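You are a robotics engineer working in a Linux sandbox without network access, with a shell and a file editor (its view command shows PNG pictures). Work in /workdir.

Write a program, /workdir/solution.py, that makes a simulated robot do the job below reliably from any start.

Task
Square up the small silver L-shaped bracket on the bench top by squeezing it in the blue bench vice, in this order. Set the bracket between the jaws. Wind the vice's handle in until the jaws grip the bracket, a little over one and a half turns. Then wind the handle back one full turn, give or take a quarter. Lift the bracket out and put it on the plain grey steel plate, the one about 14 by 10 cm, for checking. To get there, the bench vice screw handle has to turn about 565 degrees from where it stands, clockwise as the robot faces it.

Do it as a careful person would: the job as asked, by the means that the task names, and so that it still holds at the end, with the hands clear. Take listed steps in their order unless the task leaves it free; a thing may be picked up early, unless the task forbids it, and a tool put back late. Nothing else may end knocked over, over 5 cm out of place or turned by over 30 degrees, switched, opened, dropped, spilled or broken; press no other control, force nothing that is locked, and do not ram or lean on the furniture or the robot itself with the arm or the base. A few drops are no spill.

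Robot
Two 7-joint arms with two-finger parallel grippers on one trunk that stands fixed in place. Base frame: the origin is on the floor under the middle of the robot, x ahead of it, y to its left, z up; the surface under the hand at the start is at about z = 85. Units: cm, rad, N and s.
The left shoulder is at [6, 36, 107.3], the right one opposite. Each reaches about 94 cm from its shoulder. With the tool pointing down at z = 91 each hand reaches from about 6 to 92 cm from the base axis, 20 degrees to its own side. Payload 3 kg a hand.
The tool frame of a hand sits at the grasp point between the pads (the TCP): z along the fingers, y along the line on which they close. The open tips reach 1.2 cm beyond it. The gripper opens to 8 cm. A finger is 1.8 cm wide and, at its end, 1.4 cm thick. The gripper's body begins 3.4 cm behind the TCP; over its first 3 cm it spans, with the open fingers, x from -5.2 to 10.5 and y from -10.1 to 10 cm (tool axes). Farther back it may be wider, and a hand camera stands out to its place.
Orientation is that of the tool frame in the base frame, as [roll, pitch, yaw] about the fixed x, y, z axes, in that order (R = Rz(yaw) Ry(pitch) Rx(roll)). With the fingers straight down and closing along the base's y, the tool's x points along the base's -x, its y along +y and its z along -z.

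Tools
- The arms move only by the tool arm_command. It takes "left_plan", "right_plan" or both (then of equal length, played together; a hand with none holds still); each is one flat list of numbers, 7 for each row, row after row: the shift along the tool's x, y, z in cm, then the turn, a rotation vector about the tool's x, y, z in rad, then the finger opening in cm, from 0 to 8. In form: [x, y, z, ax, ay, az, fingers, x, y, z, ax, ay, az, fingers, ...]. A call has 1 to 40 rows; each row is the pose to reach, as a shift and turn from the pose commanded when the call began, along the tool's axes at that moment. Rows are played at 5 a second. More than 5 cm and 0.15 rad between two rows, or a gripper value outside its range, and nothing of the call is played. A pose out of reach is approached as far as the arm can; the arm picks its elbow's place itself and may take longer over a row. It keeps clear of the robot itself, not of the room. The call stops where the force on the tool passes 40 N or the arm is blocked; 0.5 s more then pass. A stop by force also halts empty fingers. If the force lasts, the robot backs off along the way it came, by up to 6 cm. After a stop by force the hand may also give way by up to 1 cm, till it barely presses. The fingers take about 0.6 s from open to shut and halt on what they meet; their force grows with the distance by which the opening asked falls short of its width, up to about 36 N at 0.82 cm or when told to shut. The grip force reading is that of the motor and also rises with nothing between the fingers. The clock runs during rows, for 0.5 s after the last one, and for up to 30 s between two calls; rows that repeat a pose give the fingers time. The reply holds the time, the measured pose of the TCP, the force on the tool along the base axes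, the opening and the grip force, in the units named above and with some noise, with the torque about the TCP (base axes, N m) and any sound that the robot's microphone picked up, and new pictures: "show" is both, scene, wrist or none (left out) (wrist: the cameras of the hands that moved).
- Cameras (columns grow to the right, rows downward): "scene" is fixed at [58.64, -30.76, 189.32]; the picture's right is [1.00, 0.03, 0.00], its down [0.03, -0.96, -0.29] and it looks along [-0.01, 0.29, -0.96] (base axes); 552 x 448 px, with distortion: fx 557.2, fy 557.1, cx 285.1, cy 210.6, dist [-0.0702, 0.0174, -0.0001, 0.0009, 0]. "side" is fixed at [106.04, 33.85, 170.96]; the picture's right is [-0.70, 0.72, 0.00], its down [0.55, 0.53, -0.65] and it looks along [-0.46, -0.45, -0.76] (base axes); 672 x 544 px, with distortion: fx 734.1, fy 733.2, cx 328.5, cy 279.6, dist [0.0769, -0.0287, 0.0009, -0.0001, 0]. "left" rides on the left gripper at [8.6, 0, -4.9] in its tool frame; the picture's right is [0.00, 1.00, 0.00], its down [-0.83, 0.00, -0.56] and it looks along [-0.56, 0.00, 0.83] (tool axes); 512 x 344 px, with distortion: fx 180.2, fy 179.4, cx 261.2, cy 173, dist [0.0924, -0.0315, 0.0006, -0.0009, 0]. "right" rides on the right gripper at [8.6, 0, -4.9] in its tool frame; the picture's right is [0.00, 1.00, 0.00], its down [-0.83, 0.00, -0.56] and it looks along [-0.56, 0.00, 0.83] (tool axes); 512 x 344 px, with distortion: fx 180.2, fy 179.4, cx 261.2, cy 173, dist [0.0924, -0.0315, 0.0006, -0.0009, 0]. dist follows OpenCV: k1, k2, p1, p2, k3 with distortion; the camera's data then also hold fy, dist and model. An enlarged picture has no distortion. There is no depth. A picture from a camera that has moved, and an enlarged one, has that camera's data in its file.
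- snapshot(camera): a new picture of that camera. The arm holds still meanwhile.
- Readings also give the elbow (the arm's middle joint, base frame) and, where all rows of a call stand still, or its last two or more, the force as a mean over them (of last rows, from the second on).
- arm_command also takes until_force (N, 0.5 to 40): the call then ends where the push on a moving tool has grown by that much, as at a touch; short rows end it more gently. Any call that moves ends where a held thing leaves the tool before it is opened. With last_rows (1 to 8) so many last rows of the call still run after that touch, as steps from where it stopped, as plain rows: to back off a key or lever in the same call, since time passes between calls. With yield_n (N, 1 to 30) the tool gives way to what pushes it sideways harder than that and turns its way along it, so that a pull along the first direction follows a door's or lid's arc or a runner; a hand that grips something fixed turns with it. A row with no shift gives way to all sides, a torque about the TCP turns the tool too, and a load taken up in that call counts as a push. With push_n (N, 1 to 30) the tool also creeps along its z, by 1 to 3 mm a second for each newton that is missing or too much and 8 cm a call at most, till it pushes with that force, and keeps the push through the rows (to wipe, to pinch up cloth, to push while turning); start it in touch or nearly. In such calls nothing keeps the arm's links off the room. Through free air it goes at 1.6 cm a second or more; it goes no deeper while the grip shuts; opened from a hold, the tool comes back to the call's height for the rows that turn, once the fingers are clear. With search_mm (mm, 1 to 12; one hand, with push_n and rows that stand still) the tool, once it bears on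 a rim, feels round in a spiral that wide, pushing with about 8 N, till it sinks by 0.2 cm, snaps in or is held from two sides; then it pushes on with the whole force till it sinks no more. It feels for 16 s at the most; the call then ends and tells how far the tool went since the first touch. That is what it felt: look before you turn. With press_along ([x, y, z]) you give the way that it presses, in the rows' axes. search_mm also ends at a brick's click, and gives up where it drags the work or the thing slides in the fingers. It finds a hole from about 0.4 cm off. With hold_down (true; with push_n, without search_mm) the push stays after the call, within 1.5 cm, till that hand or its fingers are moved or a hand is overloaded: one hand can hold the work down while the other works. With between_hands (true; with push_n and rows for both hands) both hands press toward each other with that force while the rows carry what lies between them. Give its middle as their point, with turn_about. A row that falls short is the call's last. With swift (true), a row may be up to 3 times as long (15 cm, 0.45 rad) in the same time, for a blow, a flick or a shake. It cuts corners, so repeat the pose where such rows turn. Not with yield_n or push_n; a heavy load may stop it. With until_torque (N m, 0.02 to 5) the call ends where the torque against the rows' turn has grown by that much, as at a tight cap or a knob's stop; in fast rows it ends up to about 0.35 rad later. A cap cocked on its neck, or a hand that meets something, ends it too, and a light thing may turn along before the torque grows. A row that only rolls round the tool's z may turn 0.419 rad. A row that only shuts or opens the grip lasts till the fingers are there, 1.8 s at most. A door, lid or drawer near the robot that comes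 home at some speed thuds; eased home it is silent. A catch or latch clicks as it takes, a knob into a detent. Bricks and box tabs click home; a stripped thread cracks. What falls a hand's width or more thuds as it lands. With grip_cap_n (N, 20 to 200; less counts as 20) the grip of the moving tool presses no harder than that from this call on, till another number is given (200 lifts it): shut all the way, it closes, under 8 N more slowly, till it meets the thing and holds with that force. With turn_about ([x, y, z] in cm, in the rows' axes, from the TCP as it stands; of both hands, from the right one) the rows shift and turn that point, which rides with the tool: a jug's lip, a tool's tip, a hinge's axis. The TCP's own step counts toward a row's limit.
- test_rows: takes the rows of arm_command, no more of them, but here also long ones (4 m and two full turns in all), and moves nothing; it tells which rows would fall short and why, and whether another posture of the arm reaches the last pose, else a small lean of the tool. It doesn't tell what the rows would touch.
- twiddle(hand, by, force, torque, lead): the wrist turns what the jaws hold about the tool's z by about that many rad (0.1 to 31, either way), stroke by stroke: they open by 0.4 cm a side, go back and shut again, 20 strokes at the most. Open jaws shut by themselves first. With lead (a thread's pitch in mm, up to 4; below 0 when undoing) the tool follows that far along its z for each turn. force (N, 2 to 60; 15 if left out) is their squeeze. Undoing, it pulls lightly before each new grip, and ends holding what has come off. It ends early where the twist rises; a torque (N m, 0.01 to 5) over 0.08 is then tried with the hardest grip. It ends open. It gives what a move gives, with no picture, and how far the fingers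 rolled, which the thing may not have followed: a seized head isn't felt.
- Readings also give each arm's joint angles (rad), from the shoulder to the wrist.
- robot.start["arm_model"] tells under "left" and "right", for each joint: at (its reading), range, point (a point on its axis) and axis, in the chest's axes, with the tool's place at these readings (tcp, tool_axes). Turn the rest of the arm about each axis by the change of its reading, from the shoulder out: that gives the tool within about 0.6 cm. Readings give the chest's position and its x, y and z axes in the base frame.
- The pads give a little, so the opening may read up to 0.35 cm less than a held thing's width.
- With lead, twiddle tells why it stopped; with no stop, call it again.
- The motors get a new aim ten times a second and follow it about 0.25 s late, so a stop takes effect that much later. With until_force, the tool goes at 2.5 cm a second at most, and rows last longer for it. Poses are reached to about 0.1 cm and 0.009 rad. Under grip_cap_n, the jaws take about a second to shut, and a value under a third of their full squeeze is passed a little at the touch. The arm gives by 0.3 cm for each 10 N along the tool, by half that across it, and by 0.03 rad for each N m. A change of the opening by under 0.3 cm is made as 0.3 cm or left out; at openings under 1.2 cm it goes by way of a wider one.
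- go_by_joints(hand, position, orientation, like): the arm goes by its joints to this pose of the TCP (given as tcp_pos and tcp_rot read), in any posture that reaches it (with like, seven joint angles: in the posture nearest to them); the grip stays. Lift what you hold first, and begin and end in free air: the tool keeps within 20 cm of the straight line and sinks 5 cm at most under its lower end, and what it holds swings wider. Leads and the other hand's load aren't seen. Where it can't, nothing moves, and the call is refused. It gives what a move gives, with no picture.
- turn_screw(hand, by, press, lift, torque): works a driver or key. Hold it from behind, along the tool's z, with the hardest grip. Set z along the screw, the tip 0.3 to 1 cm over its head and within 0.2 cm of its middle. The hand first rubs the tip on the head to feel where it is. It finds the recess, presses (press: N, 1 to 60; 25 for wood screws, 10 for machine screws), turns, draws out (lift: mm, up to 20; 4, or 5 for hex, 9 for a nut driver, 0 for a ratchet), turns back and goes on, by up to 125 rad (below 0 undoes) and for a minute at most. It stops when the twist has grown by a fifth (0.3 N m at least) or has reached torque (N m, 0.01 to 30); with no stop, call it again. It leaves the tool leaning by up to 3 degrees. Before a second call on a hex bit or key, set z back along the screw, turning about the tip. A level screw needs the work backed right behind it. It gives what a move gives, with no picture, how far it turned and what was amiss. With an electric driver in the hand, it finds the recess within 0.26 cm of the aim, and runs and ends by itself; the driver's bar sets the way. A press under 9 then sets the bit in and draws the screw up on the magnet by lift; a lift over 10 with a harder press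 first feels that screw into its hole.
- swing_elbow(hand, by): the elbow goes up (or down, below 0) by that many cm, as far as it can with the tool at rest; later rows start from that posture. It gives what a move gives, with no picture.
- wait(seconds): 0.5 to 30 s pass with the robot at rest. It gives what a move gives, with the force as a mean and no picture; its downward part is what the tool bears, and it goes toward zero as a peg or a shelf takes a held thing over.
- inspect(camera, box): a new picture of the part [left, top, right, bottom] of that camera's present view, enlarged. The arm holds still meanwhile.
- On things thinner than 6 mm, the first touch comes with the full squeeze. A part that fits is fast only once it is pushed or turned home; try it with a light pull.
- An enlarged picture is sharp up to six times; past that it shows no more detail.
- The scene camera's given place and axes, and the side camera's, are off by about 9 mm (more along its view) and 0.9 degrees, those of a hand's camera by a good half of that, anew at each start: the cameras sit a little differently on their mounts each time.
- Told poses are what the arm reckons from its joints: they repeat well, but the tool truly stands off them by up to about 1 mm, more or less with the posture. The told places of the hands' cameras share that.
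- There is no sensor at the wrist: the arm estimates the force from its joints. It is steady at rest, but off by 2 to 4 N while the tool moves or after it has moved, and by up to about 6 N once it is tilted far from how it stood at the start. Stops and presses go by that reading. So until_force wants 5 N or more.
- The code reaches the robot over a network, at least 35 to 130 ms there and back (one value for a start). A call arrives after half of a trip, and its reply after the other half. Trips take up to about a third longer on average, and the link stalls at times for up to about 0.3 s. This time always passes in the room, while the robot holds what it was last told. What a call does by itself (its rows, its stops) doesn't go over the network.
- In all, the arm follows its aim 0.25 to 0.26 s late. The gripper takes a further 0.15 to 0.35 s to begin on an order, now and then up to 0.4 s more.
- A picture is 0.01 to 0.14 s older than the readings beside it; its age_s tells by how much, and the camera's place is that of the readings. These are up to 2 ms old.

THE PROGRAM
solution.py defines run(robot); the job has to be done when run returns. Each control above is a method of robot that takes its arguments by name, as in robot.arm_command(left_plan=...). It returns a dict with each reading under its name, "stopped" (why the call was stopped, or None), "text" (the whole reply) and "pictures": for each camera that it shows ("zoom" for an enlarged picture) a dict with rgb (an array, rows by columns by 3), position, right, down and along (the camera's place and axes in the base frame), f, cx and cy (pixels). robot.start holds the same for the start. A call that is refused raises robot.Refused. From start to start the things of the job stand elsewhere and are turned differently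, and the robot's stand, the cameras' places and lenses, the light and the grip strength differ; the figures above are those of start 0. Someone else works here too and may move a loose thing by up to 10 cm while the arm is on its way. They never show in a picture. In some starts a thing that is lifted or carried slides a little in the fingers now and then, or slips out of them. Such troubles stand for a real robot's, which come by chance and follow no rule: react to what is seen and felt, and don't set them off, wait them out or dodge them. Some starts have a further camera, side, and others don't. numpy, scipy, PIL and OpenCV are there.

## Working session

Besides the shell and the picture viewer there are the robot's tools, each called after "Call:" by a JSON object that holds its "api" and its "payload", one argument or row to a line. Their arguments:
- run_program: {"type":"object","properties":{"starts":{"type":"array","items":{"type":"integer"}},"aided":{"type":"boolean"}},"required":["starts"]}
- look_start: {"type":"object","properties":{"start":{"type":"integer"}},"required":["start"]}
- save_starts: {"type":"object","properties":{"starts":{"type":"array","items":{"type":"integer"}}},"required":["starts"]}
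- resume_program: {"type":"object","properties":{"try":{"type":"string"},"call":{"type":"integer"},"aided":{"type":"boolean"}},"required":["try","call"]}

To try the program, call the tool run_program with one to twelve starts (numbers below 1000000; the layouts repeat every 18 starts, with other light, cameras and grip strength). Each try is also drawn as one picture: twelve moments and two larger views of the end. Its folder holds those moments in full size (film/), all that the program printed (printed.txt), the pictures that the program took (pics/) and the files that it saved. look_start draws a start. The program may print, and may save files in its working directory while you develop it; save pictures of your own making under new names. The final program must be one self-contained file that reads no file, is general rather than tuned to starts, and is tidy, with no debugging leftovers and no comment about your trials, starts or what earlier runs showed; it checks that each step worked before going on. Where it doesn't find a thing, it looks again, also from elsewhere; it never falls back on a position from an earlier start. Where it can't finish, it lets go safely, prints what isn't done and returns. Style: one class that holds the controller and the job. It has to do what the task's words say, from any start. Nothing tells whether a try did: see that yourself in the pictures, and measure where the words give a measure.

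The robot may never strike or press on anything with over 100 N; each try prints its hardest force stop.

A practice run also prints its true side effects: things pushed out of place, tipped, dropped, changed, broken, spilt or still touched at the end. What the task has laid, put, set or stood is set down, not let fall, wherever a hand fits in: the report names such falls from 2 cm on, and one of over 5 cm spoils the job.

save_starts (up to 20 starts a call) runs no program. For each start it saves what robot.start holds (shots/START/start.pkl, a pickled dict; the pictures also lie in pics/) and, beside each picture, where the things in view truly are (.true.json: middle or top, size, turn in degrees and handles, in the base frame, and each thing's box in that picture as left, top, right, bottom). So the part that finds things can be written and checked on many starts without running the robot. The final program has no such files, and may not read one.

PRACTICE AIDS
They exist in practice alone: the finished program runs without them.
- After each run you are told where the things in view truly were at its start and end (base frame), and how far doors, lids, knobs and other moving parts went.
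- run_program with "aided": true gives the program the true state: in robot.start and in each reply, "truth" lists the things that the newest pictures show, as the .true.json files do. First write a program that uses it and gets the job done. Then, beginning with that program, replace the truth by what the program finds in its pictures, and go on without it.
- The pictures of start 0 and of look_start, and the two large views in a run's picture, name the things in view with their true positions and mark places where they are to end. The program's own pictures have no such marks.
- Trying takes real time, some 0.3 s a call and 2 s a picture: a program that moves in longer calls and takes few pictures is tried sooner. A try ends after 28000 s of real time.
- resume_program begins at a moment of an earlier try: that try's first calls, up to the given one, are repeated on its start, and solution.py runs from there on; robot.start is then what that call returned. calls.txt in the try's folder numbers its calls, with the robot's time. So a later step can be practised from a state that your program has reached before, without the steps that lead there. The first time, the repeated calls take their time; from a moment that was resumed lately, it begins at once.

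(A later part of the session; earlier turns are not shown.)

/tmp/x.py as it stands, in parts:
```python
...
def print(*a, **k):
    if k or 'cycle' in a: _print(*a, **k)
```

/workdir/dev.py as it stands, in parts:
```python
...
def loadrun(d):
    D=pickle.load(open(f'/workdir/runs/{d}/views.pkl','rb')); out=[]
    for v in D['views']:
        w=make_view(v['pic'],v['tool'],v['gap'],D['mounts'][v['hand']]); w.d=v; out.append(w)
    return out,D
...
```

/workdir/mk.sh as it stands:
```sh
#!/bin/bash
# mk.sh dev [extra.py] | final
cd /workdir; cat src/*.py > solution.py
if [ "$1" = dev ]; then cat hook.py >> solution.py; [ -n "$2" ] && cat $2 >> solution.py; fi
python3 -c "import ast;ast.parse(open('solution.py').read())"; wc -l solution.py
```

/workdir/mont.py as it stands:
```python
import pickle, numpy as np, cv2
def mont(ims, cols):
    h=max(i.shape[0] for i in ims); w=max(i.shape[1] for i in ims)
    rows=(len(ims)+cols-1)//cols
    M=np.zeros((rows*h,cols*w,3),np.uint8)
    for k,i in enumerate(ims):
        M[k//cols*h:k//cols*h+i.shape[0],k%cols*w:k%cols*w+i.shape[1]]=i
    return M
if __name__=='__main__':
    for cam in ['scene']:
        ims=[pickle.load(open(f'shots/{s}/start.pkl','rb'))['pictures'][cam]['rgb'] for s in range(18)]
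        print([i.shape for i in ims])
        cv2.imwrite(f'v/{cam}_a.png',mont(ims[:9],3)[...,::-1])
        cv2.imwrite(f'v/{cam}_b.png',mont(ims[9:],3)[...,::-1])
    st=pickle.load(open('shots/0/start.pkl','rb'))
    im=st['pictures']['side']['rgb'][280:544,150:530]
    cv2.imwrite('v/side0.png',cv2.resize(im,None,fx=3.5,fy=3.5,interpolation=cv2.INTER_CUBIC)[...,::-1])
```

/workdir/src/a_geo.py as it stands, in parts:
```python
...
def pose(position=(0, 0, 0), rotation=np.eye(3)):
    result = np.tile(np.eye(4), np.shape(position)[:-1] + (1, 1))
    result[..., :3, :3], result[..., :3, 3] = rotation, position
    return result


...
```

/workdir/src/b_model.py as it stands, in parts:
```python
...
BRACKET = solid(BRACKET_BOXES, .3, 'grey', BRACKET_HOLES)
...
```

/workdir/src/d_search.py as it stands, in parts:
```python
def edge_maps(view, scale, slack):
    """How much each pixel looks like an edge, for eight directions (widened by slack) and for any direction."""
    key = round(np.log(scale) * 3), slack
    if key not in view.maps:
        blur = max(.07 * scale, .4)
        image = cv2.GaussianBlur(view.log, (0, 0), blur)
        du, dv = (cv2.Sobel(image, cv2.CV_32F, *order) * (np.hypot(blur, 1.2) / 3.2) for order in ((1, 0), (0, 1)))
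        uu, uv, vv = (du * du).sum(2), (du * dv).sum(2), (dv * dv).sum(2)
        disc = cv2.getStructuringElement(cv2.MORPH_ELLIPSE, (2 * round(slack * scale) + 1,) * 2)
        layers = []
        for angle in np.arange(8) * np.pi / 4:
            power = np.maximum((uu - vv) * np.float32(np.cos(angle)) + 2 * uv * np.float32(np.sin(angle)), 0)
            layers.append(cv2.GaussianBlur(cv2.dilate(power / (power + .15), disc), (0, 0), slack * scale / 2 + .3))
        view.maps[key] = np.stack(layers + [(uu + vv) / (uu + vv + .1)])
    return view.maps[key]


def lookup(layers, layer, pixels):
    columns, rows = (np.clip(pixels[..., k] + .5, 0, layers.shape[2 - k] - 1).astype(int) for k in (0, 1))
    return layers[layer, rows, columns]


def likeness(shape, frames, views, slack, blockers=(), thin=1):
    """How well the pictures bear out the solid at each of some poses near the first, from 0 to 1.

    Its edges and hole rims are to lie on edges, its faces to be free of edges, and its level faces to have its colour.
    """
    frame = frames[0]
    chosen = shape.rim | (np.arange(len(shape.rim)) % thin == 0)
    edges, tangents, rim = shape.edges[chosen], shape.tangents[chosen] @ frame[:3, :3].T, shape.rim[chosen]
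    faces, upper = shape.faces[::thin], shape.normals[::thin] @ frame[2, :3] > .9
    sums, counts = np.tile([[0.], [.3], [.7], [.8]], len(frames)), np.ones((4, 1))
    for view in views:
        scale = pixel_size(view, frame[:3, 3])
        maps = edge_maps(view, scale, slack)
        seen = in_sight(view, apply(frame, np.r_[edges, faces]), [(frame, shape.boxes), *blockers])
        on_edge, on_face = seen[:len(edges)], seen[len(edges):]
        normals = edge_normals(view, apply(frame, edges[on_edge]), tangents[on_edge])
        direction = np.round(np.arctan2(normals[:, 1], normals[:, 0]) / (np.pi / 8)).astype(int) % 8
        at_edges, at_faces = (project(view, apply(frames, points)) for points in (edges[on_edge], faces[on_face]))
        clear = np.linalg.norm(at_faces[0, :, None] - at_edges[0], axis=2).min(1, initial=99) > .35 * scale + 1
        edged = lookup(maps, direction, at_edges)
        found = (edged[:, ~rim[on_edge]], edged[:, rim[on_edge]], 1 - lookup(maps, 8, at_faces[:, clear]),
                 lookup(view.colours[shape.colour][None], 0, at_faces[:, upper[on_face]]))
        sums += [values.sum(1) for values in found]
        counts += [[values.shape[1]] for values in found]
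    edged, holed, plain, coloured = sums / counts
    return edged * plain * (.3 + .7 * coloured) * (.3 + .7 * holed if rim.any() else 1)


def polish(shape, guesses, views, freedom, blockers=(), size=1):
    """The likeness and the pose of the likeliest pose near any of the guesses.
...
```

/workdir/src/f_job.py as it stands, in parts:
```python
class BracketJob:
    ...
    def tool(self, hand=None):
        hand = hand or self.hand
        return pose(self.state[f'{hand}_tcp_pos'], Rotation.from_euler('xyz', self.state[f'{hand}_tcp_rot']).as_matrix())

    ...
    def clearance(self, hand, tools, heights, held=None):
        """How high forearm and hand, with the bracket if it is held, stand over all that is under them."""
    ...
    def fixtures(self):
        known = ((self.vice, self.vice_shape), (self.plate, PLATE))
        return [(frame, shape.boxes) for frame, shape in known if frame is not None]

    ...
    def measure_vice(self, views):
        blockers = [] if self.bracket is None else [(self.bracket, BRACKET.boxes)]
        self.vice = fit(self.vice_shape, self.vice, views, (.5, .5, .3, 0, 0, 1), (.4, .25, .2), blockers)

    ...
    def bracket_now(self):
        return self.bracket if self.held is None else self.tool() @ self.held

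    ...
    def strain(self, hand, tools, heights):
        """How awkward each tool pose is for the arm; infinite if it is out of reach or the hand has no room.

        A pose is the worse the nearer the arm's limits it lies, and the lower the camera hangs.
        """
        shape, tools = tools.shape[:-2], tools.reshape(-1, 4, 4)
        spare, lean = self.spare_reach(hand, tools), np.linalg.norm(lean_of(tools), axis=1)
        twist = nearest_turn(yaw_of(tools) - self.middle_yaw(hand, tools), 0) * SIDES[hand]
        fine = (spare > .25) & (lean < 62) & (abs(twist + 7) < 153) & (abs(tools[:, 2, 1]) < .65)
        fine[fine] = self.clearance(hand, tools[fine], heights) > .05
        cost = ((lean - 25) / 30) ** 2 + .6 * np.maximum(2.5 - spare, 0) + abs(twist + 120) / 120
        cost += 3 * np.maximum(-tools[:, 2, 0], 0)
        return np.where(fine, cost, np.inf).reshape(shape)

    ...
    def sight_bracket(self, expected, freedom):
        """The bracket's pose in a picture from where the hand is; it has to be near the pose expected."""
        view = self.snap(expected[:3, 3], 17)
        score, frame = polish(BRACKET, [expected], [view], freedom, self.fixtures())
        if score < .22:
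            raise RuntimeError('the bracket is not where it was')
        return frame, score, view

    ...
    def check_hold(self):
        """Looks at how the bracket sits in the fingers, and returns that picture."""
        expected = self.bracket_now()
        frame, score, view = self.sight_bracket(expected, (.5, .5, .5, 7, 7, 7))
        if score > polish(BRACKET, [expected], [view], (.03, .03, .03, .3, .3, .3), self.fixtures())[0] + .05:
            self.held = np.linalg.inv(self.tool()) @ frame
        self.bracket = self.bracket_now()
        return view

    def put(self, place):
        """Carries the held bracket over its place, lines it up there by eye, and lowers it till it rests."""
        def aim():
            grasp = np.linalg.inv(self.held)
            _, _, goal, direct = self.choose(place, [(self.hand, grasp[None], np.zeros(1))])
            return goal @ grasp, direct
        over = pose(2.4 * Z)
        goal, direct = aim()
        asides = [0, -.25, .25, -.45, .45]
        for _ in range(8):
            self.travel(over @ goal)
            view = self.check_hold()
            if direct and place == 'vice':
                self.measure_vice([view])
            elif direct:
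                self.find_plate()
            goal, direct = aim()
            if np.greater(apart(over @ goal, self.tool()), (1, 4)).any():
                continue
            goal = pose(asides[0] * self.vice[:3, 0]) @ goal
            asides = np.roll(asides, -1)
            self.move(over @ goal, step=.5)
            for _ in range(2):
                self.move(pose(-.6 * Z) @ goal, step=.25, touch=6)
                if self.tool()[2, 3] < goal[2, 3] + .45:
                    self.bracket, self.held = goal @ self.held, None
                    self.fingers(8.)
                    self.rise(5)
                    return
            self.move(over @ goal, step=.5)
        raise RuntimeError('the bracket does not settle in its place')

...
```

View /workdir/v/a.png

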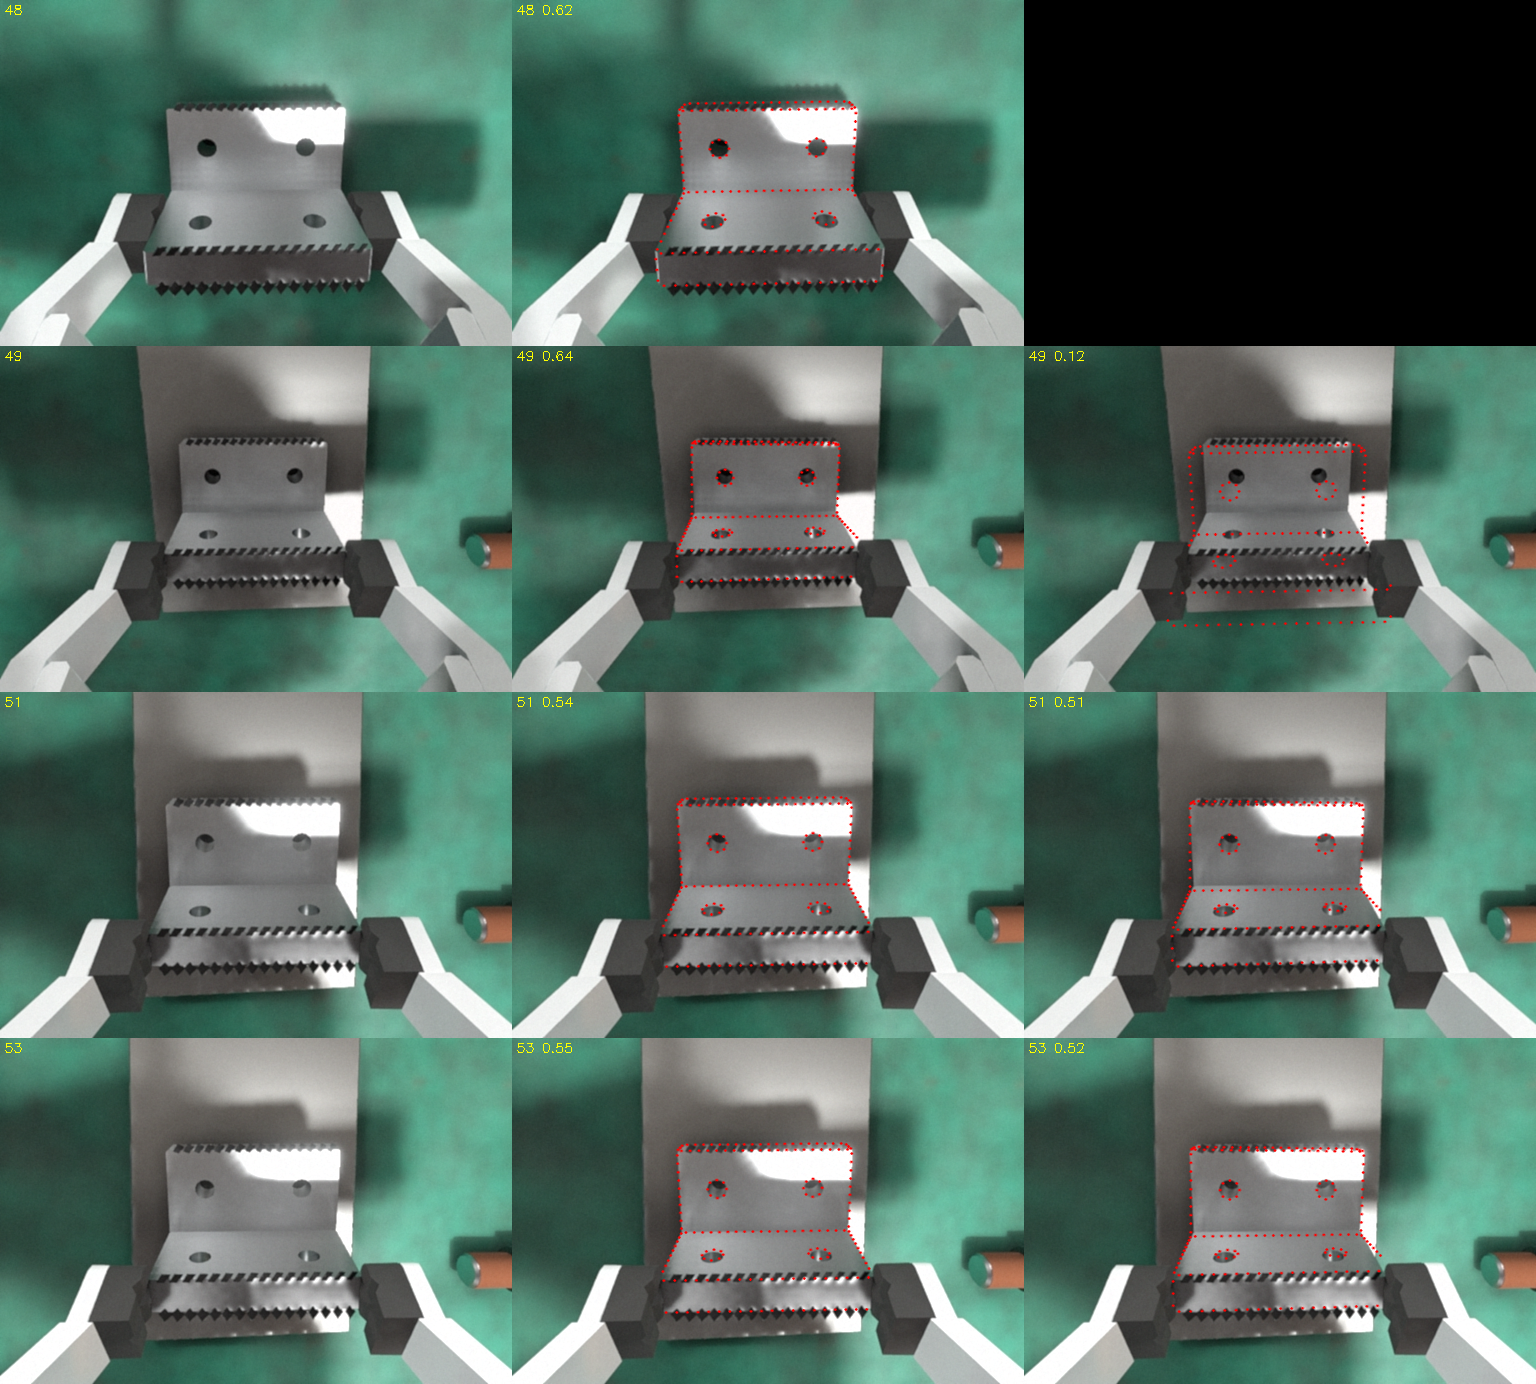

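```bash
cd /workdir && python3 - <<'E'
import re
def sub(f,a,b):
    s=open(f).read(); assert s.count(a)==1,(f,a,s.count(a)); open(f,'w').write(s.replace(a,b))
d='src/d_search.py'; j='src/f_job.py'
sub(d,"view.maps[key] = np.stack(layers + [(uu + vv) / (uu + vv + .1)])","view.maps[key] = np.uint8(255 * np.stack(layers + [(uu + vv) / (uu + vv + .1)]) + .5)")
sub(d,'''"""How much each pixel looks like an edge, for eight directions (widened by slack) and for any direction."""''','''"""How much each pixel looks like an edge, up to 255: for eight directions (widened by slack), then for any."""''')
sub(d,"edged = lookup(maps, direction, at_edges)","edged = lookup(maps, direction, at_edges) / 255")
sub(d,"1 - lookup(maps, 8, at_faces[:, clear]),","1 - lookup(maps, 8, at_faces[:, clear]) / 255,")
sub(j,"        fine[fine] = self.clearance(hand, tools[fine], heights) > .05\n","        batches = np.array_split(tools[fine], fine.sum() // 1000 + 1)\n        fine[fine] = np.concatenate([self.clearance(hand, batch, heights) for batch in batches]) > .05\n")
sub(j,'''        """Looks at how the bracket sits in the fingers, and returns that picture."""
        expected = self.bracket_now()
        frame, score, view = self.sight_bracket(expected, (.5, .5, .5, 7, 7, 7))
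        if score > polish(BRACKET, [expected], [view], (.03, .03, .03, .3, .3, .3), self.fixtures())[0] + .05:
''','''        """Looks at how the bracket sits in the fingers, where it may slide along the pads; returns that picture."""
        expected, closing = self.bracket_now(), abs(self.held[1, :3])
        frame, score, view = self.sight_bracket(expected, np.r_[.7 - .6 * closing, 1 + 6 * closing])
        if score > polish(BRACKET, [expected], [view], (.03, .03, .03, .3, .3, .3), self.fixtures())[0] + .025:
''')
sub(j,"over = pose(2.4 * Z)","over = pose(3.2 * Z)")
sub(j,'''            if direct and place == 'vice':
                self.measure_vice([view])''','''            if direct and place == 'vice':
                self.measure_vice([view])''')
sub(j,"if self.tool()[2, 3] < goal[2, 3] + .45:","if self.tool()[2, 3] < goal[2, 3] + (.5 if direct and place == 'vice' else 1.2):")
E
python3 t27.py
cat > t28.py <<'E'
from dev import *
W,D=loadrun('020_start107')
def F(f): return '%s %s' % (f[:3, 3], Rotation.from_matrix(f[:3, :3]).as_euler('xyz', degrees=True).round(1))
held0=np.linalg.inv(W[48].d['tool'])@W[48].d['fits'][0][2]
print(F(held0))
for n in (49,51,53,55,57):
    v=W[n]; T=v.d['tool']; c=abs(held0[1,:3])
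    for fr in ((.5,.5,.5,7,7,7),np.r_[.7-.6*c,1+6*c],np.r_[.9-.8*c,.5+4*c]):
        s,f=polish(BRACKET,[T@held0],[v],fr)
        s2,f2=polish(BRACKET,[f],[v],fr)
        print(n,'%.2f'%s,F(np.linalg.inv(T)@f),'| %.2f'%s2,F(np.linalg.inv(T)@f2))
E
python3 t28.py
```

```text
import 96
load 109
views 169
cal 229 [0, 51]
bare 229 [0, 23]
vice 244 [27, 66]
plate 256 [27, 75]
search 256 [35, 76]
appr 256 [35, 46]
choose 256 [35, 40]
choose all 256 [35, 62]
hover 256 [35, 42]
[1.07 0.04 1.4 ] [-179.8  -22.5   -0.5]
49 0.64 [0.46 0.1  3.16] [-176.5  -29.8    1.4] | 0.65 [0.48 0.1  3.14] [-176.5  -30.2    1.3]
49 0.64 [0.44 0.01 3.15] [179.7 -30.5  -0.6] | 0.64 [0.47 0.01 3.12] [179.6 -30.9  -1. ]
49 0.65 [0.36 0.01 3.25] [-179.7  -26.    -1.1] | 0.65 [ 0.34 -0.    3.26] [-179.8  -25.2   -1. ]
51 0.54 [0.29 0.02 3.29] [-179.9  -22.7   -0.4] | 0.54 [0.27 0.03 3.3 ] [-179.7  -22.1   -0.3]
51 0.54 [0.27 0.02 3.3 ] [179.8 -22.4  -0.4] | 0.54 [0.28 0.02 3.29] [179.3 -22.7  -0.6]
51 0.54 [0.26 0.02 3.31] [179.7 -22.4  -0.8] | 0.54 [0.29 0.02 3.29] [179.7 -23.1  -0.1]
53 0.55 [0.31 0.01 3.25] [-179.5  -23.    -0.1] | 0.55 [0.29 0.01 3.27] [-179.5  -22.3   -0.1]
53 0.54 [ 0.29 -0.01  3.26] [179.1 -22.7  -1. ] | 0.55 [ 0.3  -0.    3.25] [179.2 -23.   -0.6]
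53 0.54 [ 0.29 -0.    3.27] [179.6 -22.6  -0.8] | 0.55 [ 0.3  -0.    3.26] [179.6 -23.1  -0.4]
55 0.55 [0.31 0.04 3.28] [-179.2  -23.1    0.3] | 0.55 [0.28 0.02 3.3 ] [-179.4  -22.4   -0. ]
55 0.55 [0.29 0.01 3.29] [179.4 -22.7  -1. ] | 0.55 [ 0.28 -0.    3.3 ] [179.5 -22.4  -0.9]
55 0.55 [0.29 0.01 3.3 ] [179.8 -22.9  -0.8] | 0.55 [0.31 0.02 3.28] [179.9 -23.6  -0.5]
57 0.55 [0.36 0.02 3.26] [-180.   -24.6   -0.3] | 0.55 [0.31 0.02 3.3 ] [-179.6  -23.    -0.2]
57 0.55 [0.3  0.01 3.3 ] [179.9 -22.9  -0.5] | 0.55 [0.29 0.01 3.31] [179.9 -22.4  -0.5]
57 0.54 [0.31 0.01 3.29] [179.6 -23.1  -0.8] | 0.55 [0.33 0.01 3.28] [179.3 -23.5  -0.6]
```

```bash
cd /workdir && sed -i 's/np.r_\[.7 - .6 \* closing, 1 + 6 \* closing\]/np.r_[.9 - .8 * closing, .5 + 4 * closing]/' src/f_job.py && grep -n "closing, " src/f_job.py && ./mk.sh dev
```

```text
532:        frame, score, view = self.sight_bracket(expected, np.r_[.9 - .8 * closing, .5 + 4 * closing])
1227 solution.py
```

Call:
{"api": "run_program", "payload": {
  "starts": [103,104,108,110,111,113,114,115,116,117,118,125]
}}

```text
start 103: the program ran to its end; ended at 438 s after 287 calls; force stops 0; side effects: none; picture: runs/021_start103/film.png
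truly, at the start (base frame, cm): rough bracket middle [85.0, -11.0, 87.0], turned 90.0 degrees; bench vice top [79.7, 10.0, 95.3], turned -90.0 degrees; bench vice screw handle middle [56.9, 10.0, 97.3], turned to -0.0 degrees (shut 0.0, open 360.0); bright steel plate middle [84.0, -26.0, 85.6], turned 180.0 degrees; bench vice jaw middle [74.4, 10.0, 94.7], slid to -0.0 (shut 1.1, open -5.0)
truly, at the end (base frame, cm): rough bracket middle [84.1, -25.9, 88.2], turned 90.0 degrees; bench vice top [79.7, 10.0, 95.3], turned -90.0 degrees; bench vice screw handle middle [56.9, 11.7, 92.2], turned to 216.4 degrees (shut 0.0, open 360.0); bright steel plate middle [84.0, -26.0, 85.6], turned -180.0 degrees; sanding block middle [65.0, -40.0, 86.5], turned 90.0 degrees; rusty shaft middle [80.0, -43.0, 86.1], turned 90.0 degrees; bench vice jaw middle [74.6, 10.0, 94.7], slid to 0.24 (shut 1.1, open -5.0)
truly, parts that move: bench vice screw handle turns from 0 (shut) to 360 (open) degrees: -0 at the start, -1.7 to 576 on the way, 216.4 at the end; bench vice jaw slides from 11 (shut) to -50 (open) mm: -0 at the start, -0 to 6.4 on the way, 2.4 at the end; ultrasonic bath timer dial turns from 0 (shut) to 60 (open) degrees: 0 at the start, 0 to 0 on the way, 0 at the end; ultrasonic bath start button slides from 0 (shut) to 4 (open) mm: -0 at the start, -0 to -0 on the way, -0 at the end; ultrasonic bath lid turns from 0 (shut) to 105 (open) degrees: -0 at the start, -0 to -0 on the way, -0 at the end
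The bracket was squeezed in the vice and lies on the plate.

start 104: the program ran to its end; ended at 476 s after 320 calls; force stops 1, the hardest at 40 N; side effects: none; picture: runs/021_start104/film.png
truly, at the start (base frame, cm): rough bracket middle [85.0, -11.0, 87.0], turned 90.0 degrees; bench vice top [79.7, 10.0, 95.3], turned -90.0 degrees; bench vice screw handle middle [56.9, 10.0, 97.3], turned to -0.0 degrees (shut 0.0, open 360.0); bright steel plate middle [84.0, -26.0, 85.6], turned -180.0 degrees; bench vice jaw middle [74.4, 10.0, 94.7], slid to -0.0 (shut 1.1, open -5.0); sanding block middle [65.0, -40.0, 86.5], turned 90.0 degrees; rusty shaft middle [80.0, -43.0, 86.1], turned 90.0 degrees; rusty flange middle [98.0, -14.0, 86.2], turned 90.0 degrees
truly, at the end (base frame, cm): rough bracket middle [84.1, -26.0, 88.2], turned 90.0 degrees; bench vice top [79.7, 10.0, 95.3], turned -90.0 degrees; bench vice screw handle middle [56.9, 11.6, 92.1], turned to 212.9 degrees (shut 0.0, open 360.0); bright steel plate middle [84.0, -26.0, 85.6], turned -180.0 degrees; sanding block middle [65.0, -40.0, 86.5], turned 90.0 degrees; bench vice jaw middle [74.6, 10.0, 94.7], slid to 0.24 (shut 1.1, open -5.0); rusty shaft middle [80.0, -43.0, 86.1], turned 90.0 degrees
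truly, parts that move: bench vice screw handle turns from 0 (shut) to 360 (open) degrees: -0 at the start, -1.2 to 574.2 on the way, 212.9 at the end; bench vice jaw slides from 11 (shut) to -50 (open) mm: -0 at the start, -0 to 6.4 on the way, 2.4 at the end; ultrasonic bath timer dial turns from 0 (shut) to 60 (open) degrees: 0 at the start, 0 to 0 on the way, 0 at the end; ultrasonic bath start button slides from 0 (shut) to 4 (open) mm: -0 at the start, -0 to -0 on the way, -0 at the end; ultrasonic bath lid turns from 0 (shut) to 105 (open) degrees: -0 at the start, -0 to -0 on the way, -0 at the end
At the handle: the arm met something; taking hold anew.
On the way to the plate: it slipped out of the fingers; trying again.
The bracket was squeezed in the vice and lies on the plate.

start 108: the program ran to its end; ended at 257 s after 173 calls; force stops 0; side effects: none; picture: runs/021_start108/film.png
truly, at the start (base frame, cm): rough bracket middle [85.0, -11.0, 87.0], turned 90.0 degrees; bench vice top [79.7, 10.0, 95.3], turned -90.0 degrees; bench vice screw handle middle [56.9, 10.0, 97.3], turned to -0.0 degrees (shut 0.0, open 360.0); bright steel plate middle [84.0, -26.0, 85.6], turned -180.0 degrees; bench vice jaw middle [74.4, 10.0, 94.7], slid to -0.0 (shut 1.1, open -5.0); sanding block middle [65.0, -40.0, 86.5], turned 90.0 degrees
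truly, at the end (base frame, cm): rough bracket middle [79.9, 9.9, 97.3], turned 90.0 degrees; bench vice top [79.7, 10.0, 95.3], turned -90.0 degrees; bench vice screw handle middle [56.9, 7.2, 94.0], turned to 460.6 degrees (shut 0.0, open 360.0); bright steel plate middle [84.0, -26.0, 85.6], turned -180.0 degrees; sanding block middle [65.0, -40.0, 86.5], turned 90.0 degrees; rusty shaft middle [80.0, -43.0, 86.1], turned 90.0 degrees; bench vice jaw middle [74.9, 10.0, 94.7], slid to 0.51 (shut 1.1, open -5.0)
truly, parts that move: bench vice screw handle turns from 0 (shut) to 360 (open) degrees: -0 at the start, -1.2 to 461 on the way, 460.6 at the end; bench vice jaw slides from 11 (shut) to -50 (open) mm: -0 at the start, -0 to 5.1 on the way, 5.1 at the end; ultrasonic bath timer dial turns from 0 (shut) to 60 (open) degrees: 0 at the start, 0 to 0 on the way, 0 at the end; ultrasonic bath start button slides from 0 (shut) to 4 (open) mm: -0 at the start, -0 to -0 on the way, -0 at the end; ultrasonic bath lid turns from 0 (shut) to 105 (open) degrees: -0 at the start, -0 to -0 on the way, -0 at the end
At the handle: the arm did not get there; taking hold anew.
At the handle: the arm did not get there; taking hold anew.
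Gave up: the arm did not get there. Not done: set the bracket between the jaws and wind them shut on it; wind the handle back one turn; put the bracket on the plate.

start 110: the program ran to its end; ended at 519 s after 352 calls; force stops 0; side effects: none; picture: runs/021_start110/film.png
truly, at the start (base frame, cm): rough bracket middle [85.0, -11.0, 87.0], turned 90.0 degrees; bench vice top [79.7, 10.0, 95.3], turned -90.0 degrees; bench vice screw handle middle [56.9, 10.0, 97.3], turned to -0.0 degrees (shut 0.0, open 360.0); bright steel plate middle [84.0, -26.0, 85.6], turned -180.0 degrees; bench vice jaw middle [74.4, 10.0, 94.7], slid to -0.0 (shut 1.1, open -5.0); sanding block middle [65.0, -40.0, 86.5], turned 90.0 degrees; rusty shaft middle [80.0, -43.0, 86.1], turned 90.0 degrees
truly, at the end (base frame, cm): rough bracket middle [84.1, -26.0, 88.2], turned 90.0 degrees; bench vice top [79.7, 10.0, 95.3], turned -90.0 degrees; bench vice screw handle middle [56.9, 11.7, 92.2], turned to 215.8 degrees (shut 0.0, open 360.0); bright steel plate middle [84.0, -26.0, 85.6], turned -180.0 degrees; sanding block middle [65.0, -40.0, 86.5], turned 90.0 degrees; rusty shaft middle [80.0, -43.0, 86.1], turned 90.0 degrees; bench vice jaw middle [74.6, 10.0, 94.7], slid to 0.24 (shut 1.1, open -5.0)
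truly, parts that move: bench vice screw handle turns from 0 (shut) to 360 (open) degrees: -0 at the start, -0.9 to 576.7 on the way, 215.8 at the end; bench vice jaw slides from 11 (shut) to -50 (open) mm: -0 at the start, -0 to 6.4 on the way, 2.4 at the end; ultrasonic bath timer dial turns from 0 (shut) to 60 (open) degrees: 0 at the start, 0 to 0 on the way, 0 at the end; ultrasonic bath start button slides from 0 (shut) to 4 (open) mm: -0 at the start, -0 to -0 on the way, -0 at the end; ultrasonic bath lid turns from 0 (shut) to 105 (open) degrees: -0 at the start, -0 to -0 on the way, -0 at the end
On the way to the vice: the bracket is not where it was; trying again.
On the way to the plate: it slipped out of the fingers; trying again.
The bracket was squeezed in the vice and lies on the plate.

start 111: the program ran to its end; ended at 428 s after 287 calls; force stops 0; side effects: none; picture: runs/021_start111/film.png
truly, at the start (base frame, cm): rough bracket middle [85.0, -11.0, 87.0], turned 90.0 degrees; bench vice top [79.7, 10.0, 95.3], turned -90.0 degrees; bench vice screw handle middle [56.9, 10.0, 97.3], turned to -0.0 degrees (shut 0.0, open 360.0); bright steel plate middle [84.0, -26.0, 85.6], turned 180.0 degrees; bench vice jaw middle [74.4, 10.0, 94.7], slid to -0.0 (shut 1.1, open -5.0); sanding block middle [65.0, -40.0, 86.5], turned 90.0 degrees
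truly, at the end (base frame, cm): rough bracket middle [84.0, -25.9, 88.2], turned 90.0 degrees; bench vice top [79.7, 10.0, 95.3], turned -90.0 degrees; bench vice screw handle middle [56.9, 11.7, 92.2], turned to 216.2 degrees (shut 0.0, open 360.0); bright steel plate middle [84.0, -26.0, 85.6], turned 180.0 degrees; sanding block middle [65.0, -40.0, 86.5], turned 90.0 degrees; bench vice jaw middle [74.6, 10.0, 94.7], slid to 0.24 (shut 1.1, open -5.0); rusty shaft middle [80.0, -43.0, 86.1], turned 90.0 degrees
truly, parts that move: bench vice screw handle turns from 0 (shut) to 360 (open) degrees: -0 at the start, -1.5 to 576.1 on the way, 216.2 at the end; bench vice jaw slides from 11 (shut) to -50 (open) mm: -0 at the start, -0 to 6.4 on the way, 2.4 at the end; ultrasonic bath timer dial turns from 0 (shut) to 60 (open) degrees: 0 at the start, 0 to 0 on the way, 0 at the end; ultrasonic bath start button slides from 0 (shut) to 4 (open) mm: -0 at the start, -0 to -0 on the way, -0 at the end; ultrasonic bath lid turns from 0 (shut) to 105 (open) degrees: -0 at the start, -0 to -0 on the way, -0 at the end
The bracket was squeezed in the vice and lies on the plate.

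start 113: the program ran to its end; ended at 459 s after 313 calls; force stops 0; side effects: none; picture: runs/021_start113/film.png
truly, at the start (base frame, cm): rough bracket middle [80.0, -16.0, 87.0], turned 90.0 degrees; bench vice top [74.7, 5.0, 95.3], turned -90.0 degrees; bench vice screw handle middle [51.9, 5.0, 97.3], turned to -0.0 degrees (shut 0.0, open 360.0); bright steel plate middle [79.0, -31.0, 85.6], turned 180.0 degrees; bench vice jaw middle [69.4, 5.0, 94.7], slid to -0.0 (shut 1.1, open -5.0); sanding block middle [60.0, -45.0, 86.5], turned 90.0 degrees; rusty shaft middle [75.0, -48.0, 86.1], turned 90.0 degrees
truly, at the end (base frame, cm): rough bracket middle [79.0, -31.0, 88.2], turned 89.0 degrees; bench vice top [74.7, 5.0, 95.3], turned -90.0 degrees; bench vice screw handle middle [51.9, 6.7, 92.2], turned to 216.4 degrees (shut 0.0, open 360.0); bright steel plate middle [79.0, -31.0, 85.6], turned 180.0 degrees; sanding block middle [60.0, -45.0, 86.5], turned 90.0 degrees; rusty shaft middle [75.0, -48.0, 86.1], turned 90.0 degrees; bench vice jaw middle [69.6, 5.0, 94.7], slid to 0.24 (shut 1.1, open -5.0)
truly, parts that move: bench vice screw handle turns from 0 (shut) to 360 (open) degrees: -0 at the start, -2.8 to 576 on the way, 216.4 at the end; bench vice jaw slides from 11 (shut) to -50 (open) mm: -0 at the start, -0 to 6.4 on the way, 2.4 at the end; ultrasonic bath timer dial turns from 0 (shut) to 60 (open) degrees: 0 at the start, 0 to 0 on the way, 0 at the end; ultrasonic bath start button slides from 0 (shut) to 4 (open) mm: -0 at the start, -0 to -0 on the way, -0 at the end; ultrasonic bath lid turns from 0 (shut) to 105 (open) degrees: -0 at the start, -0 to -0 on the way, -0 at the end
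On the way to the vice: it slipped out of the fingers; trying again.
The bracket was squeezed in the vice and lies on the plate.

start 114: the program ran to its end; ended at 440 s after 288 calls; force stops 0; side effects: none; picture: runs/021_start114/film.png
truly, at the start (base frame, cm): rough bracket middle [85.0, -11.0, 87.0], turned 90.0 degrees; bench vice top [79.7, 10.0, 95.3], turned -90.0 degrees; bench vice screw handle middle [56.9, 10.0, 97.3], turned to -0.0 degrees (shut 0.0, open 360.0); bright steel plate middle [84.0, -26.0, 85.6], turned 180.0 degrees; bench vice jaw middle [74.4, 10.0, 94.7], slid to -0.0 (shut 1.1, open -5.0); sanding block middle [65.0, -40.0, 86.5], turned 90.0 degrees; rusty shaft middle [80.0, -43.0, 86.1], turned 90.0 degrees
truly, at the end (base frame, cm): rough bracket middle [84.1, -25.9, 88.2], turned 90.0 degrees; bench vice top [79.7, 10.0, 95.3], turned -90.0 degrees; bench vice screw handle middle [56.9, 11.6, 92.2], turned to 214.9 degrees (shut 0.0, open 360.0); bright steel plate middle [84.0, -26.0, 85.6], turned 180.0 degrees; sanding block middle [65.0, -40.0, 86.5], turned 90.0 degrees; bench vice jaw middle [74.6, 10.0, 94.7], slid to 0.24 (shut 1.1, open -5.0); rusty shaft middle [80.0, -43.0, 86.1], turned 90.0 degrees
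truly, parts that move: bench vice screw handle turns from 0 (shut) to 360 (open) degrees: -0 at the start, -0.8 to 576.1 on the way, 214.9 at the end; bench vice jaw slides from 11 (shut) to -50 (open) mm: -0 at the start, -0 to 6.4 on the way, 2.4 at the end; ultrasonic bath timer dial turns from 0 (shut) to 60 (open) degrees: 0 at the start, 0 to 0 on the way, 0 at the end; ultrasonic bath start button slides from 0 (shut) to 4 (open) mm: -0 at the start, -0 to -0 on the way, -0 at the end; ultrasonic bath lid turns from 0 (shut) to 105 (open) degrees: -0 at the start, -0 to -0 on the way, -0 at the end
The bracket was squeezed in the vice and lies on the plate.

start 115: the program ran to its end; ended at 484 s after 339 calls; force stops 0; side effects: none; picture: runs/021_start115/film.png
truly, at the start (base frame, cm): rough bracket middle [90.0, -6.0, 87.0], turned 90.0 degrees; bench vice top [84.7, 15.0, 95.3], turned -90.0 degrees; bench vice screw handle middle [61.9, 15.0, 97.3], turned to -0.0 degrees (shut 0.0, open 360.0); bright steel plate middle [89.0, -21.0, 85.6], turned -180.0 degrees; bench vice jaw middle [79.4, 15.0, 94.7], slid to -0.0 (shut 1.1, open -5.0)
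truly, at the end (base frame, cm): rough bracket middle [89.1, -21.0, 88.2], turned 90.0 degrees; bench vice top [84.7, 15.0, 95.3], turned -90.0 degrees; bench vice screw handle middle [61.9, 16.7, 92.2], turned to 217.2 degrees (shut 0.0, open 360.0); bright steel plate middle [89.0, -21.0, 85.6], turned -180.0 degrees; sanding block middle [70.0, -35.0, 86.5], turned 90.0 degrees; bench vice jaw middle [79.6, 15.0, 94.7], slid to 0.24 (shut 1.1, open -5.0); rusty shaft middle [85.0, -38.0, 86.1], turned 90.0 degrees
truly, parts that move: bench vice screw handle turns from 0 (shut) to 360 (open) degrees: -0 at the start, -1.8 to 576.3 on the way, 217.2 at the end; bench vice jaw slides from 11 (shut) to -50 (open) mm: -0 at the start, -0 to 6.4 on the way, 2.4 at the end; ultrasonic bath timer dial turns from 0 (shut) to 60 (open) degrees: 0 at the start, 0 to 0 on the way, 0 at the end; ultrasonic bath lid turns from 0 (shut) to 105 (open) degrees: -0 at the start, -0 to -0 on the way, -0 at the end; dot marker mark button slides from 0 (shut) to 4 (open) mm: -0 at the start, -0 to -0 on the way, -0 at the end
The bracket was squeezed in the vice and lies on the plate.

start 116: the program ran to its end; ended at 658 s after 432 calls; force stops 0; side effects: none; picture: runs/021_start116/film.png
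truly, at the start (base frame, cm): rough bracket middle [80.0, -6.0, 87.0], turned 90.0 degrees; bench vice top [74.7, 15.0, 95.3], turned -90.0 degrees; bench vice screw handle middle [51.9, 15.0, 97.3], turned to -0.0 degrees (shut 0.0, open 360.0); bright steel plate middle [79.0, -21.0, 85.6], turned 180.0 degrees; sanding block middle [60.0, -35.0, 86.5], turned 90.0 degrees; bench vice jaw middle [69.4, 15.0, 94.7], slid to -0.0 (shut 1.1, open -5.0); rusty shaft middle [75.0, -38.0, 86.1], turned 90.0 degrees; oily gear middle [92.0, -32.5, 86.2], turned 99.0 degrees; rusty flange middle [93.0, -9.0, 86.2], turned 90.0 degrees
truly, at the end (base frame, cm): rough bracket middle [79.2, -21.0, 88.2], turned -90.0 degrees; bench vice top [74.7, 15.0, 95.3], turned -90.0 degrees; bench vice screw handle middle [51.9, 16.6, 92.2], turned to 214.0 degrees (shut 0.0, open 360.0); bright steel plate middle [79.0, -21.0, 85.6], turned 180.0 degrees; sanding block middle [60.0, -35.0, 86.5], turned 90.0 degrees; bench vice jaw middle [69.6, 15.0, 94.7], slid to 0.24 (shut 1.1, open -5.0); rusty shaft middle [75.0, -38.0, 86.1], turned 90.0 degrees; oilstone middle [75.0, -57.0, 86.0], turned 86.0 degrees
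truly, parts that move: bench vice screw handle turns from 0 (shut) to 360 (open) degrees: -0 at the start, -1.7 to 574.7 on the way, 214 at the end; bench vice jaw slides from 11 (shut) to -50 (open) mm: -0 at the start, -0 to 6.4 on the way, 2.4 at the end; ultrasonic bath timer dial turns from 0 (shut) to 60 (open) degrees: 0 at the start, 0 to 0 on the way, 0 at the end; ultrasonic bath start button slides from 0 (shut) to 4 (open) mm: -0 at the start, -0 to -0 on the way, -0 at the end; ultrasonic bath lid turns from 0 (shut) to 105 (open) degrees: -0 at the start, -0 to -0 on the way, -0 at the end; dot marker mark button slides from 0 (shut) to 4 (open) mm: -0 at the start, -0 to -0 on the way, -0 at the end
On the way to the vice: it slipped out of the fingers; trying again.
On the way to the plate: it slipped out of the fingers; trying again.
On the way to the plate: it slipped out of the fingers; trying again.
On the way to the plate: it slipped out of the fingers; trying again.
The bracket was squeezed in the vice and lies on the plate.

start 117: the program ran to its end; ended at 429 s after 287 calls; force stops 0; side effects: none; picture: runs/021_start117/film.png
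truly, at the start (base frame, cm): rough bracket middle [85.0, -11.0, 87.0], turned 90.0 degrees; bench vice top [79.7, 10.0, 95.3], turned -90.0 degrees; bench vice screw handle middle [56.9, 10.0, 97.3], turned to -0.0 degrees (shut 0.0, open 360.0); bright steel plate middle [84.0, -26.0, 85.6], turned -180.0 degrees; sanding block middle [65.0, -40.0, 86.5], turned 90.0 degrees; bench vice jaw middle [74.4, 10.0, 94.7], slid to -0.0 (shut 1.1, open -5.0)
truly, at the end (base frame, cm): rough bracket middle [84.0, -26.0, 88.2], turned 91.0 degrees; bench vice top [79.7, 10.0, 95.3], turned -90.0 degrees; bench vice screw handle middle [56.9, 11.7, 92.2], turned to 216.5 degrees (shut 0.0, open 360.0); bright steel plate middle [84.0, -26.0, 85.6], turned -180.0 degrees; sanding block middle [65.0, -40.0, 86.5], turned 90.0 degrees; bench vice jaw middle [74.6, 10.0, 94.7], slid to 0.24 (shut 1.1, open -5.0); rusty shaft middle [80.0, -43.0, 86.1], turned 90.0 degrees
truly, parts that move: bench vice screw handle turns from 0 (shut) to 360 (open) degrees: -0 at the start, -0.7 to 576.5 on the way, 216.5 at the end; bench vice jaw slides from 11 (shut) to -50 (open) mm: -0 at the start, -0 to 6.4 on the way, 2.4 at the end; ultrasonic bath timer dial turns from 0 (shut) to 60 (open) degrees: 0 at the start, 0 to 0 on the way, 0 at the end; ultrasonic bath start button slides from 0 (shut) to 4 (open) mm: -0 at the start, -0 to -0 on the way, -0 at the end; ultrasonic bath lid turns from 0 (shut) to 105 (open) degrees: -0 at the start, -0 to -0 on the way, -0 at the end
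The bracket was squeezed in the vice and lies on the plate.

start 118: the program ran to its end; ended at 630 s after 415 calls; force stops 0; side effects: none; picture: runs/021_start118/film.png
truly, at the start (base frame, cm): rough bracket middle [90.0, -6.0, 87.0], turned 90.0 degrees; bench vice top [84.7, 15.0, 95.3], turned -90.0 degrees; bench vice screw handle middle [61.9, 15.0, 97.3], turned to -0.0 degrees (shut 0.0, open 360.0); bright steel plate middle [89.0, -21.0, 85.6], turned 180.0 degrees; bench vice jaw middle [79.4, 15.0, 94.7], slid to -0.0 (shut 1.1, open -5.0); sanding block middle [70.0, -35.0, 86.5], turned 90.0 degrees
truly, at the end (base frame, cm): rough bracket middle [89.1, -21.0, 88.2], turned 91.0 degrees; bench vice top [84.7, 15.0, 95.3], turned -90.0 degrees; bench vice screw handle middle [61.9, 16.7, 92.2], turned to 217.2 degrees (shut 0.0, open 360.0); bright steel plate middle [89.0, -21.0, 85.6], turned -180.0 degrees; sanding block middle [70.0, -35.0, 86.5], turned 90.0 degrees; bench vice jaw middle [79.6, 15.0, 94.7], slid to 0.24 (shut 1.1, open -5.0); rusty shaft middle [85.0, -38.0, 86.1], turned 90.0 degrees
truly, parts that move: bench vice screw handle turns from 0 (shut) to 360 (open) degrees: -0 at the start, -7.4 to 576.4 on the way, 217.2 at the end; bench vice jaw slides from 11 (shut) to -50 (open) mm: -0 at the start, -0.1 to 6.4 on the way, 2.4 at the end; ultrasonic bath timer dial turns from 0 (shut) to 60 (open) degrees: 0 at the start, 0 to 0 on the way, 0 at the end; ultrasonic bath start button slides from 0 (shut) to 4 (open) mm: -0 at the start, -0 to -0 on the way, -0 at the end; ultrasonic bath lid turns from 0 (shut) to 105 (open) degrees: -0 at the start, -0 to -0 on the way, -0 at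 the end
On the way to the vice: the bracket is not where it was; trying again.
On the way to the plate: it slipped out of the fingers; trying again.
The bracket was squeezed in the vice and lies on the plate.

start 125: the program ran to its end; ended at 526 s after 351 calls; force stops 1, the hardest at 40 N; side effects: none; picture: runs/021_start125/film.png
truly, at the start (base frame, cm): rough bracket middle [90.0, -6.0, 87.0], turned 90.0 degrees; bench vice top [84.7, 15.0, 95.3], turned -90.0 degrees; bench vice screw handle middle [61.9, 15.0, 97.3], turned to -0.0 degrees (shut 0.0, open 360.0); bright steel plate middle [89.0, -21.0, 85.6], turned -180.0 degrees; sanding block middle [70.0, -35.0, 86.5], turned 90.0 degrees; bench vice jaw middle [79.4, 15.0, 94.7], slid to -0.0 (shut 1.1, open -5.0); rusty shaft middle [85.0, -38.0, 86.1], turned 90.0 degrees
truly, at the end (base frame, cm): rough bracket middle [89.0, -20.9, 88.2], turned 90.0 degrees; bench vice top [84.7, 15.0, 95.3], turned -90.0 degrees; bench vice screw handle middle [61.9, 16.7, 92.2], turned to 217.2 degrees (shut 0.0, open 360.0); bright steel plate middle [89.0, -21.0, 85.6], turned -180.0 degrees; sanding block middle [70.0, -35.0, 86.5], turned 90.0 degrees; bench vice jaw middle [79.6, 15.0, 94.7], slid to 0.24 (shut 1.1, open -5.0); rusty shaft middle [85.0, -38.0, 86.1], turned 90.0 degrees
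truly, parts that move: bench vice screw handle turns from 0 (shut) to 360 (open) degrees: -0 at the start, -0 to 575.8 on the way, 217.2 at the end; bench vice jaw slides from 11 (shut) to -50 (open) mm: -0 at the start, -0 to 6.4 on the way, 2.4 at the end; ultrasonic bath timer dial turns from 0 (shut) to 60 (open) degrees: 0 at the start, 0 to 0 on the way, 0 at the end; ultrasonic bath start button slides from 0 (shut) to 4 (open) mm: -0 at the start, -0 to -0 on the way, -0 at the end; ultrasonic bath lid turns from 0 (shut) to 105 (open) degrees: -0 at the start, -0 to -0 on the way, -0 at the end
At the handle: the arm met something; taking hold anew.
The bracket was squeezed in the vice and lies on the plate.
```

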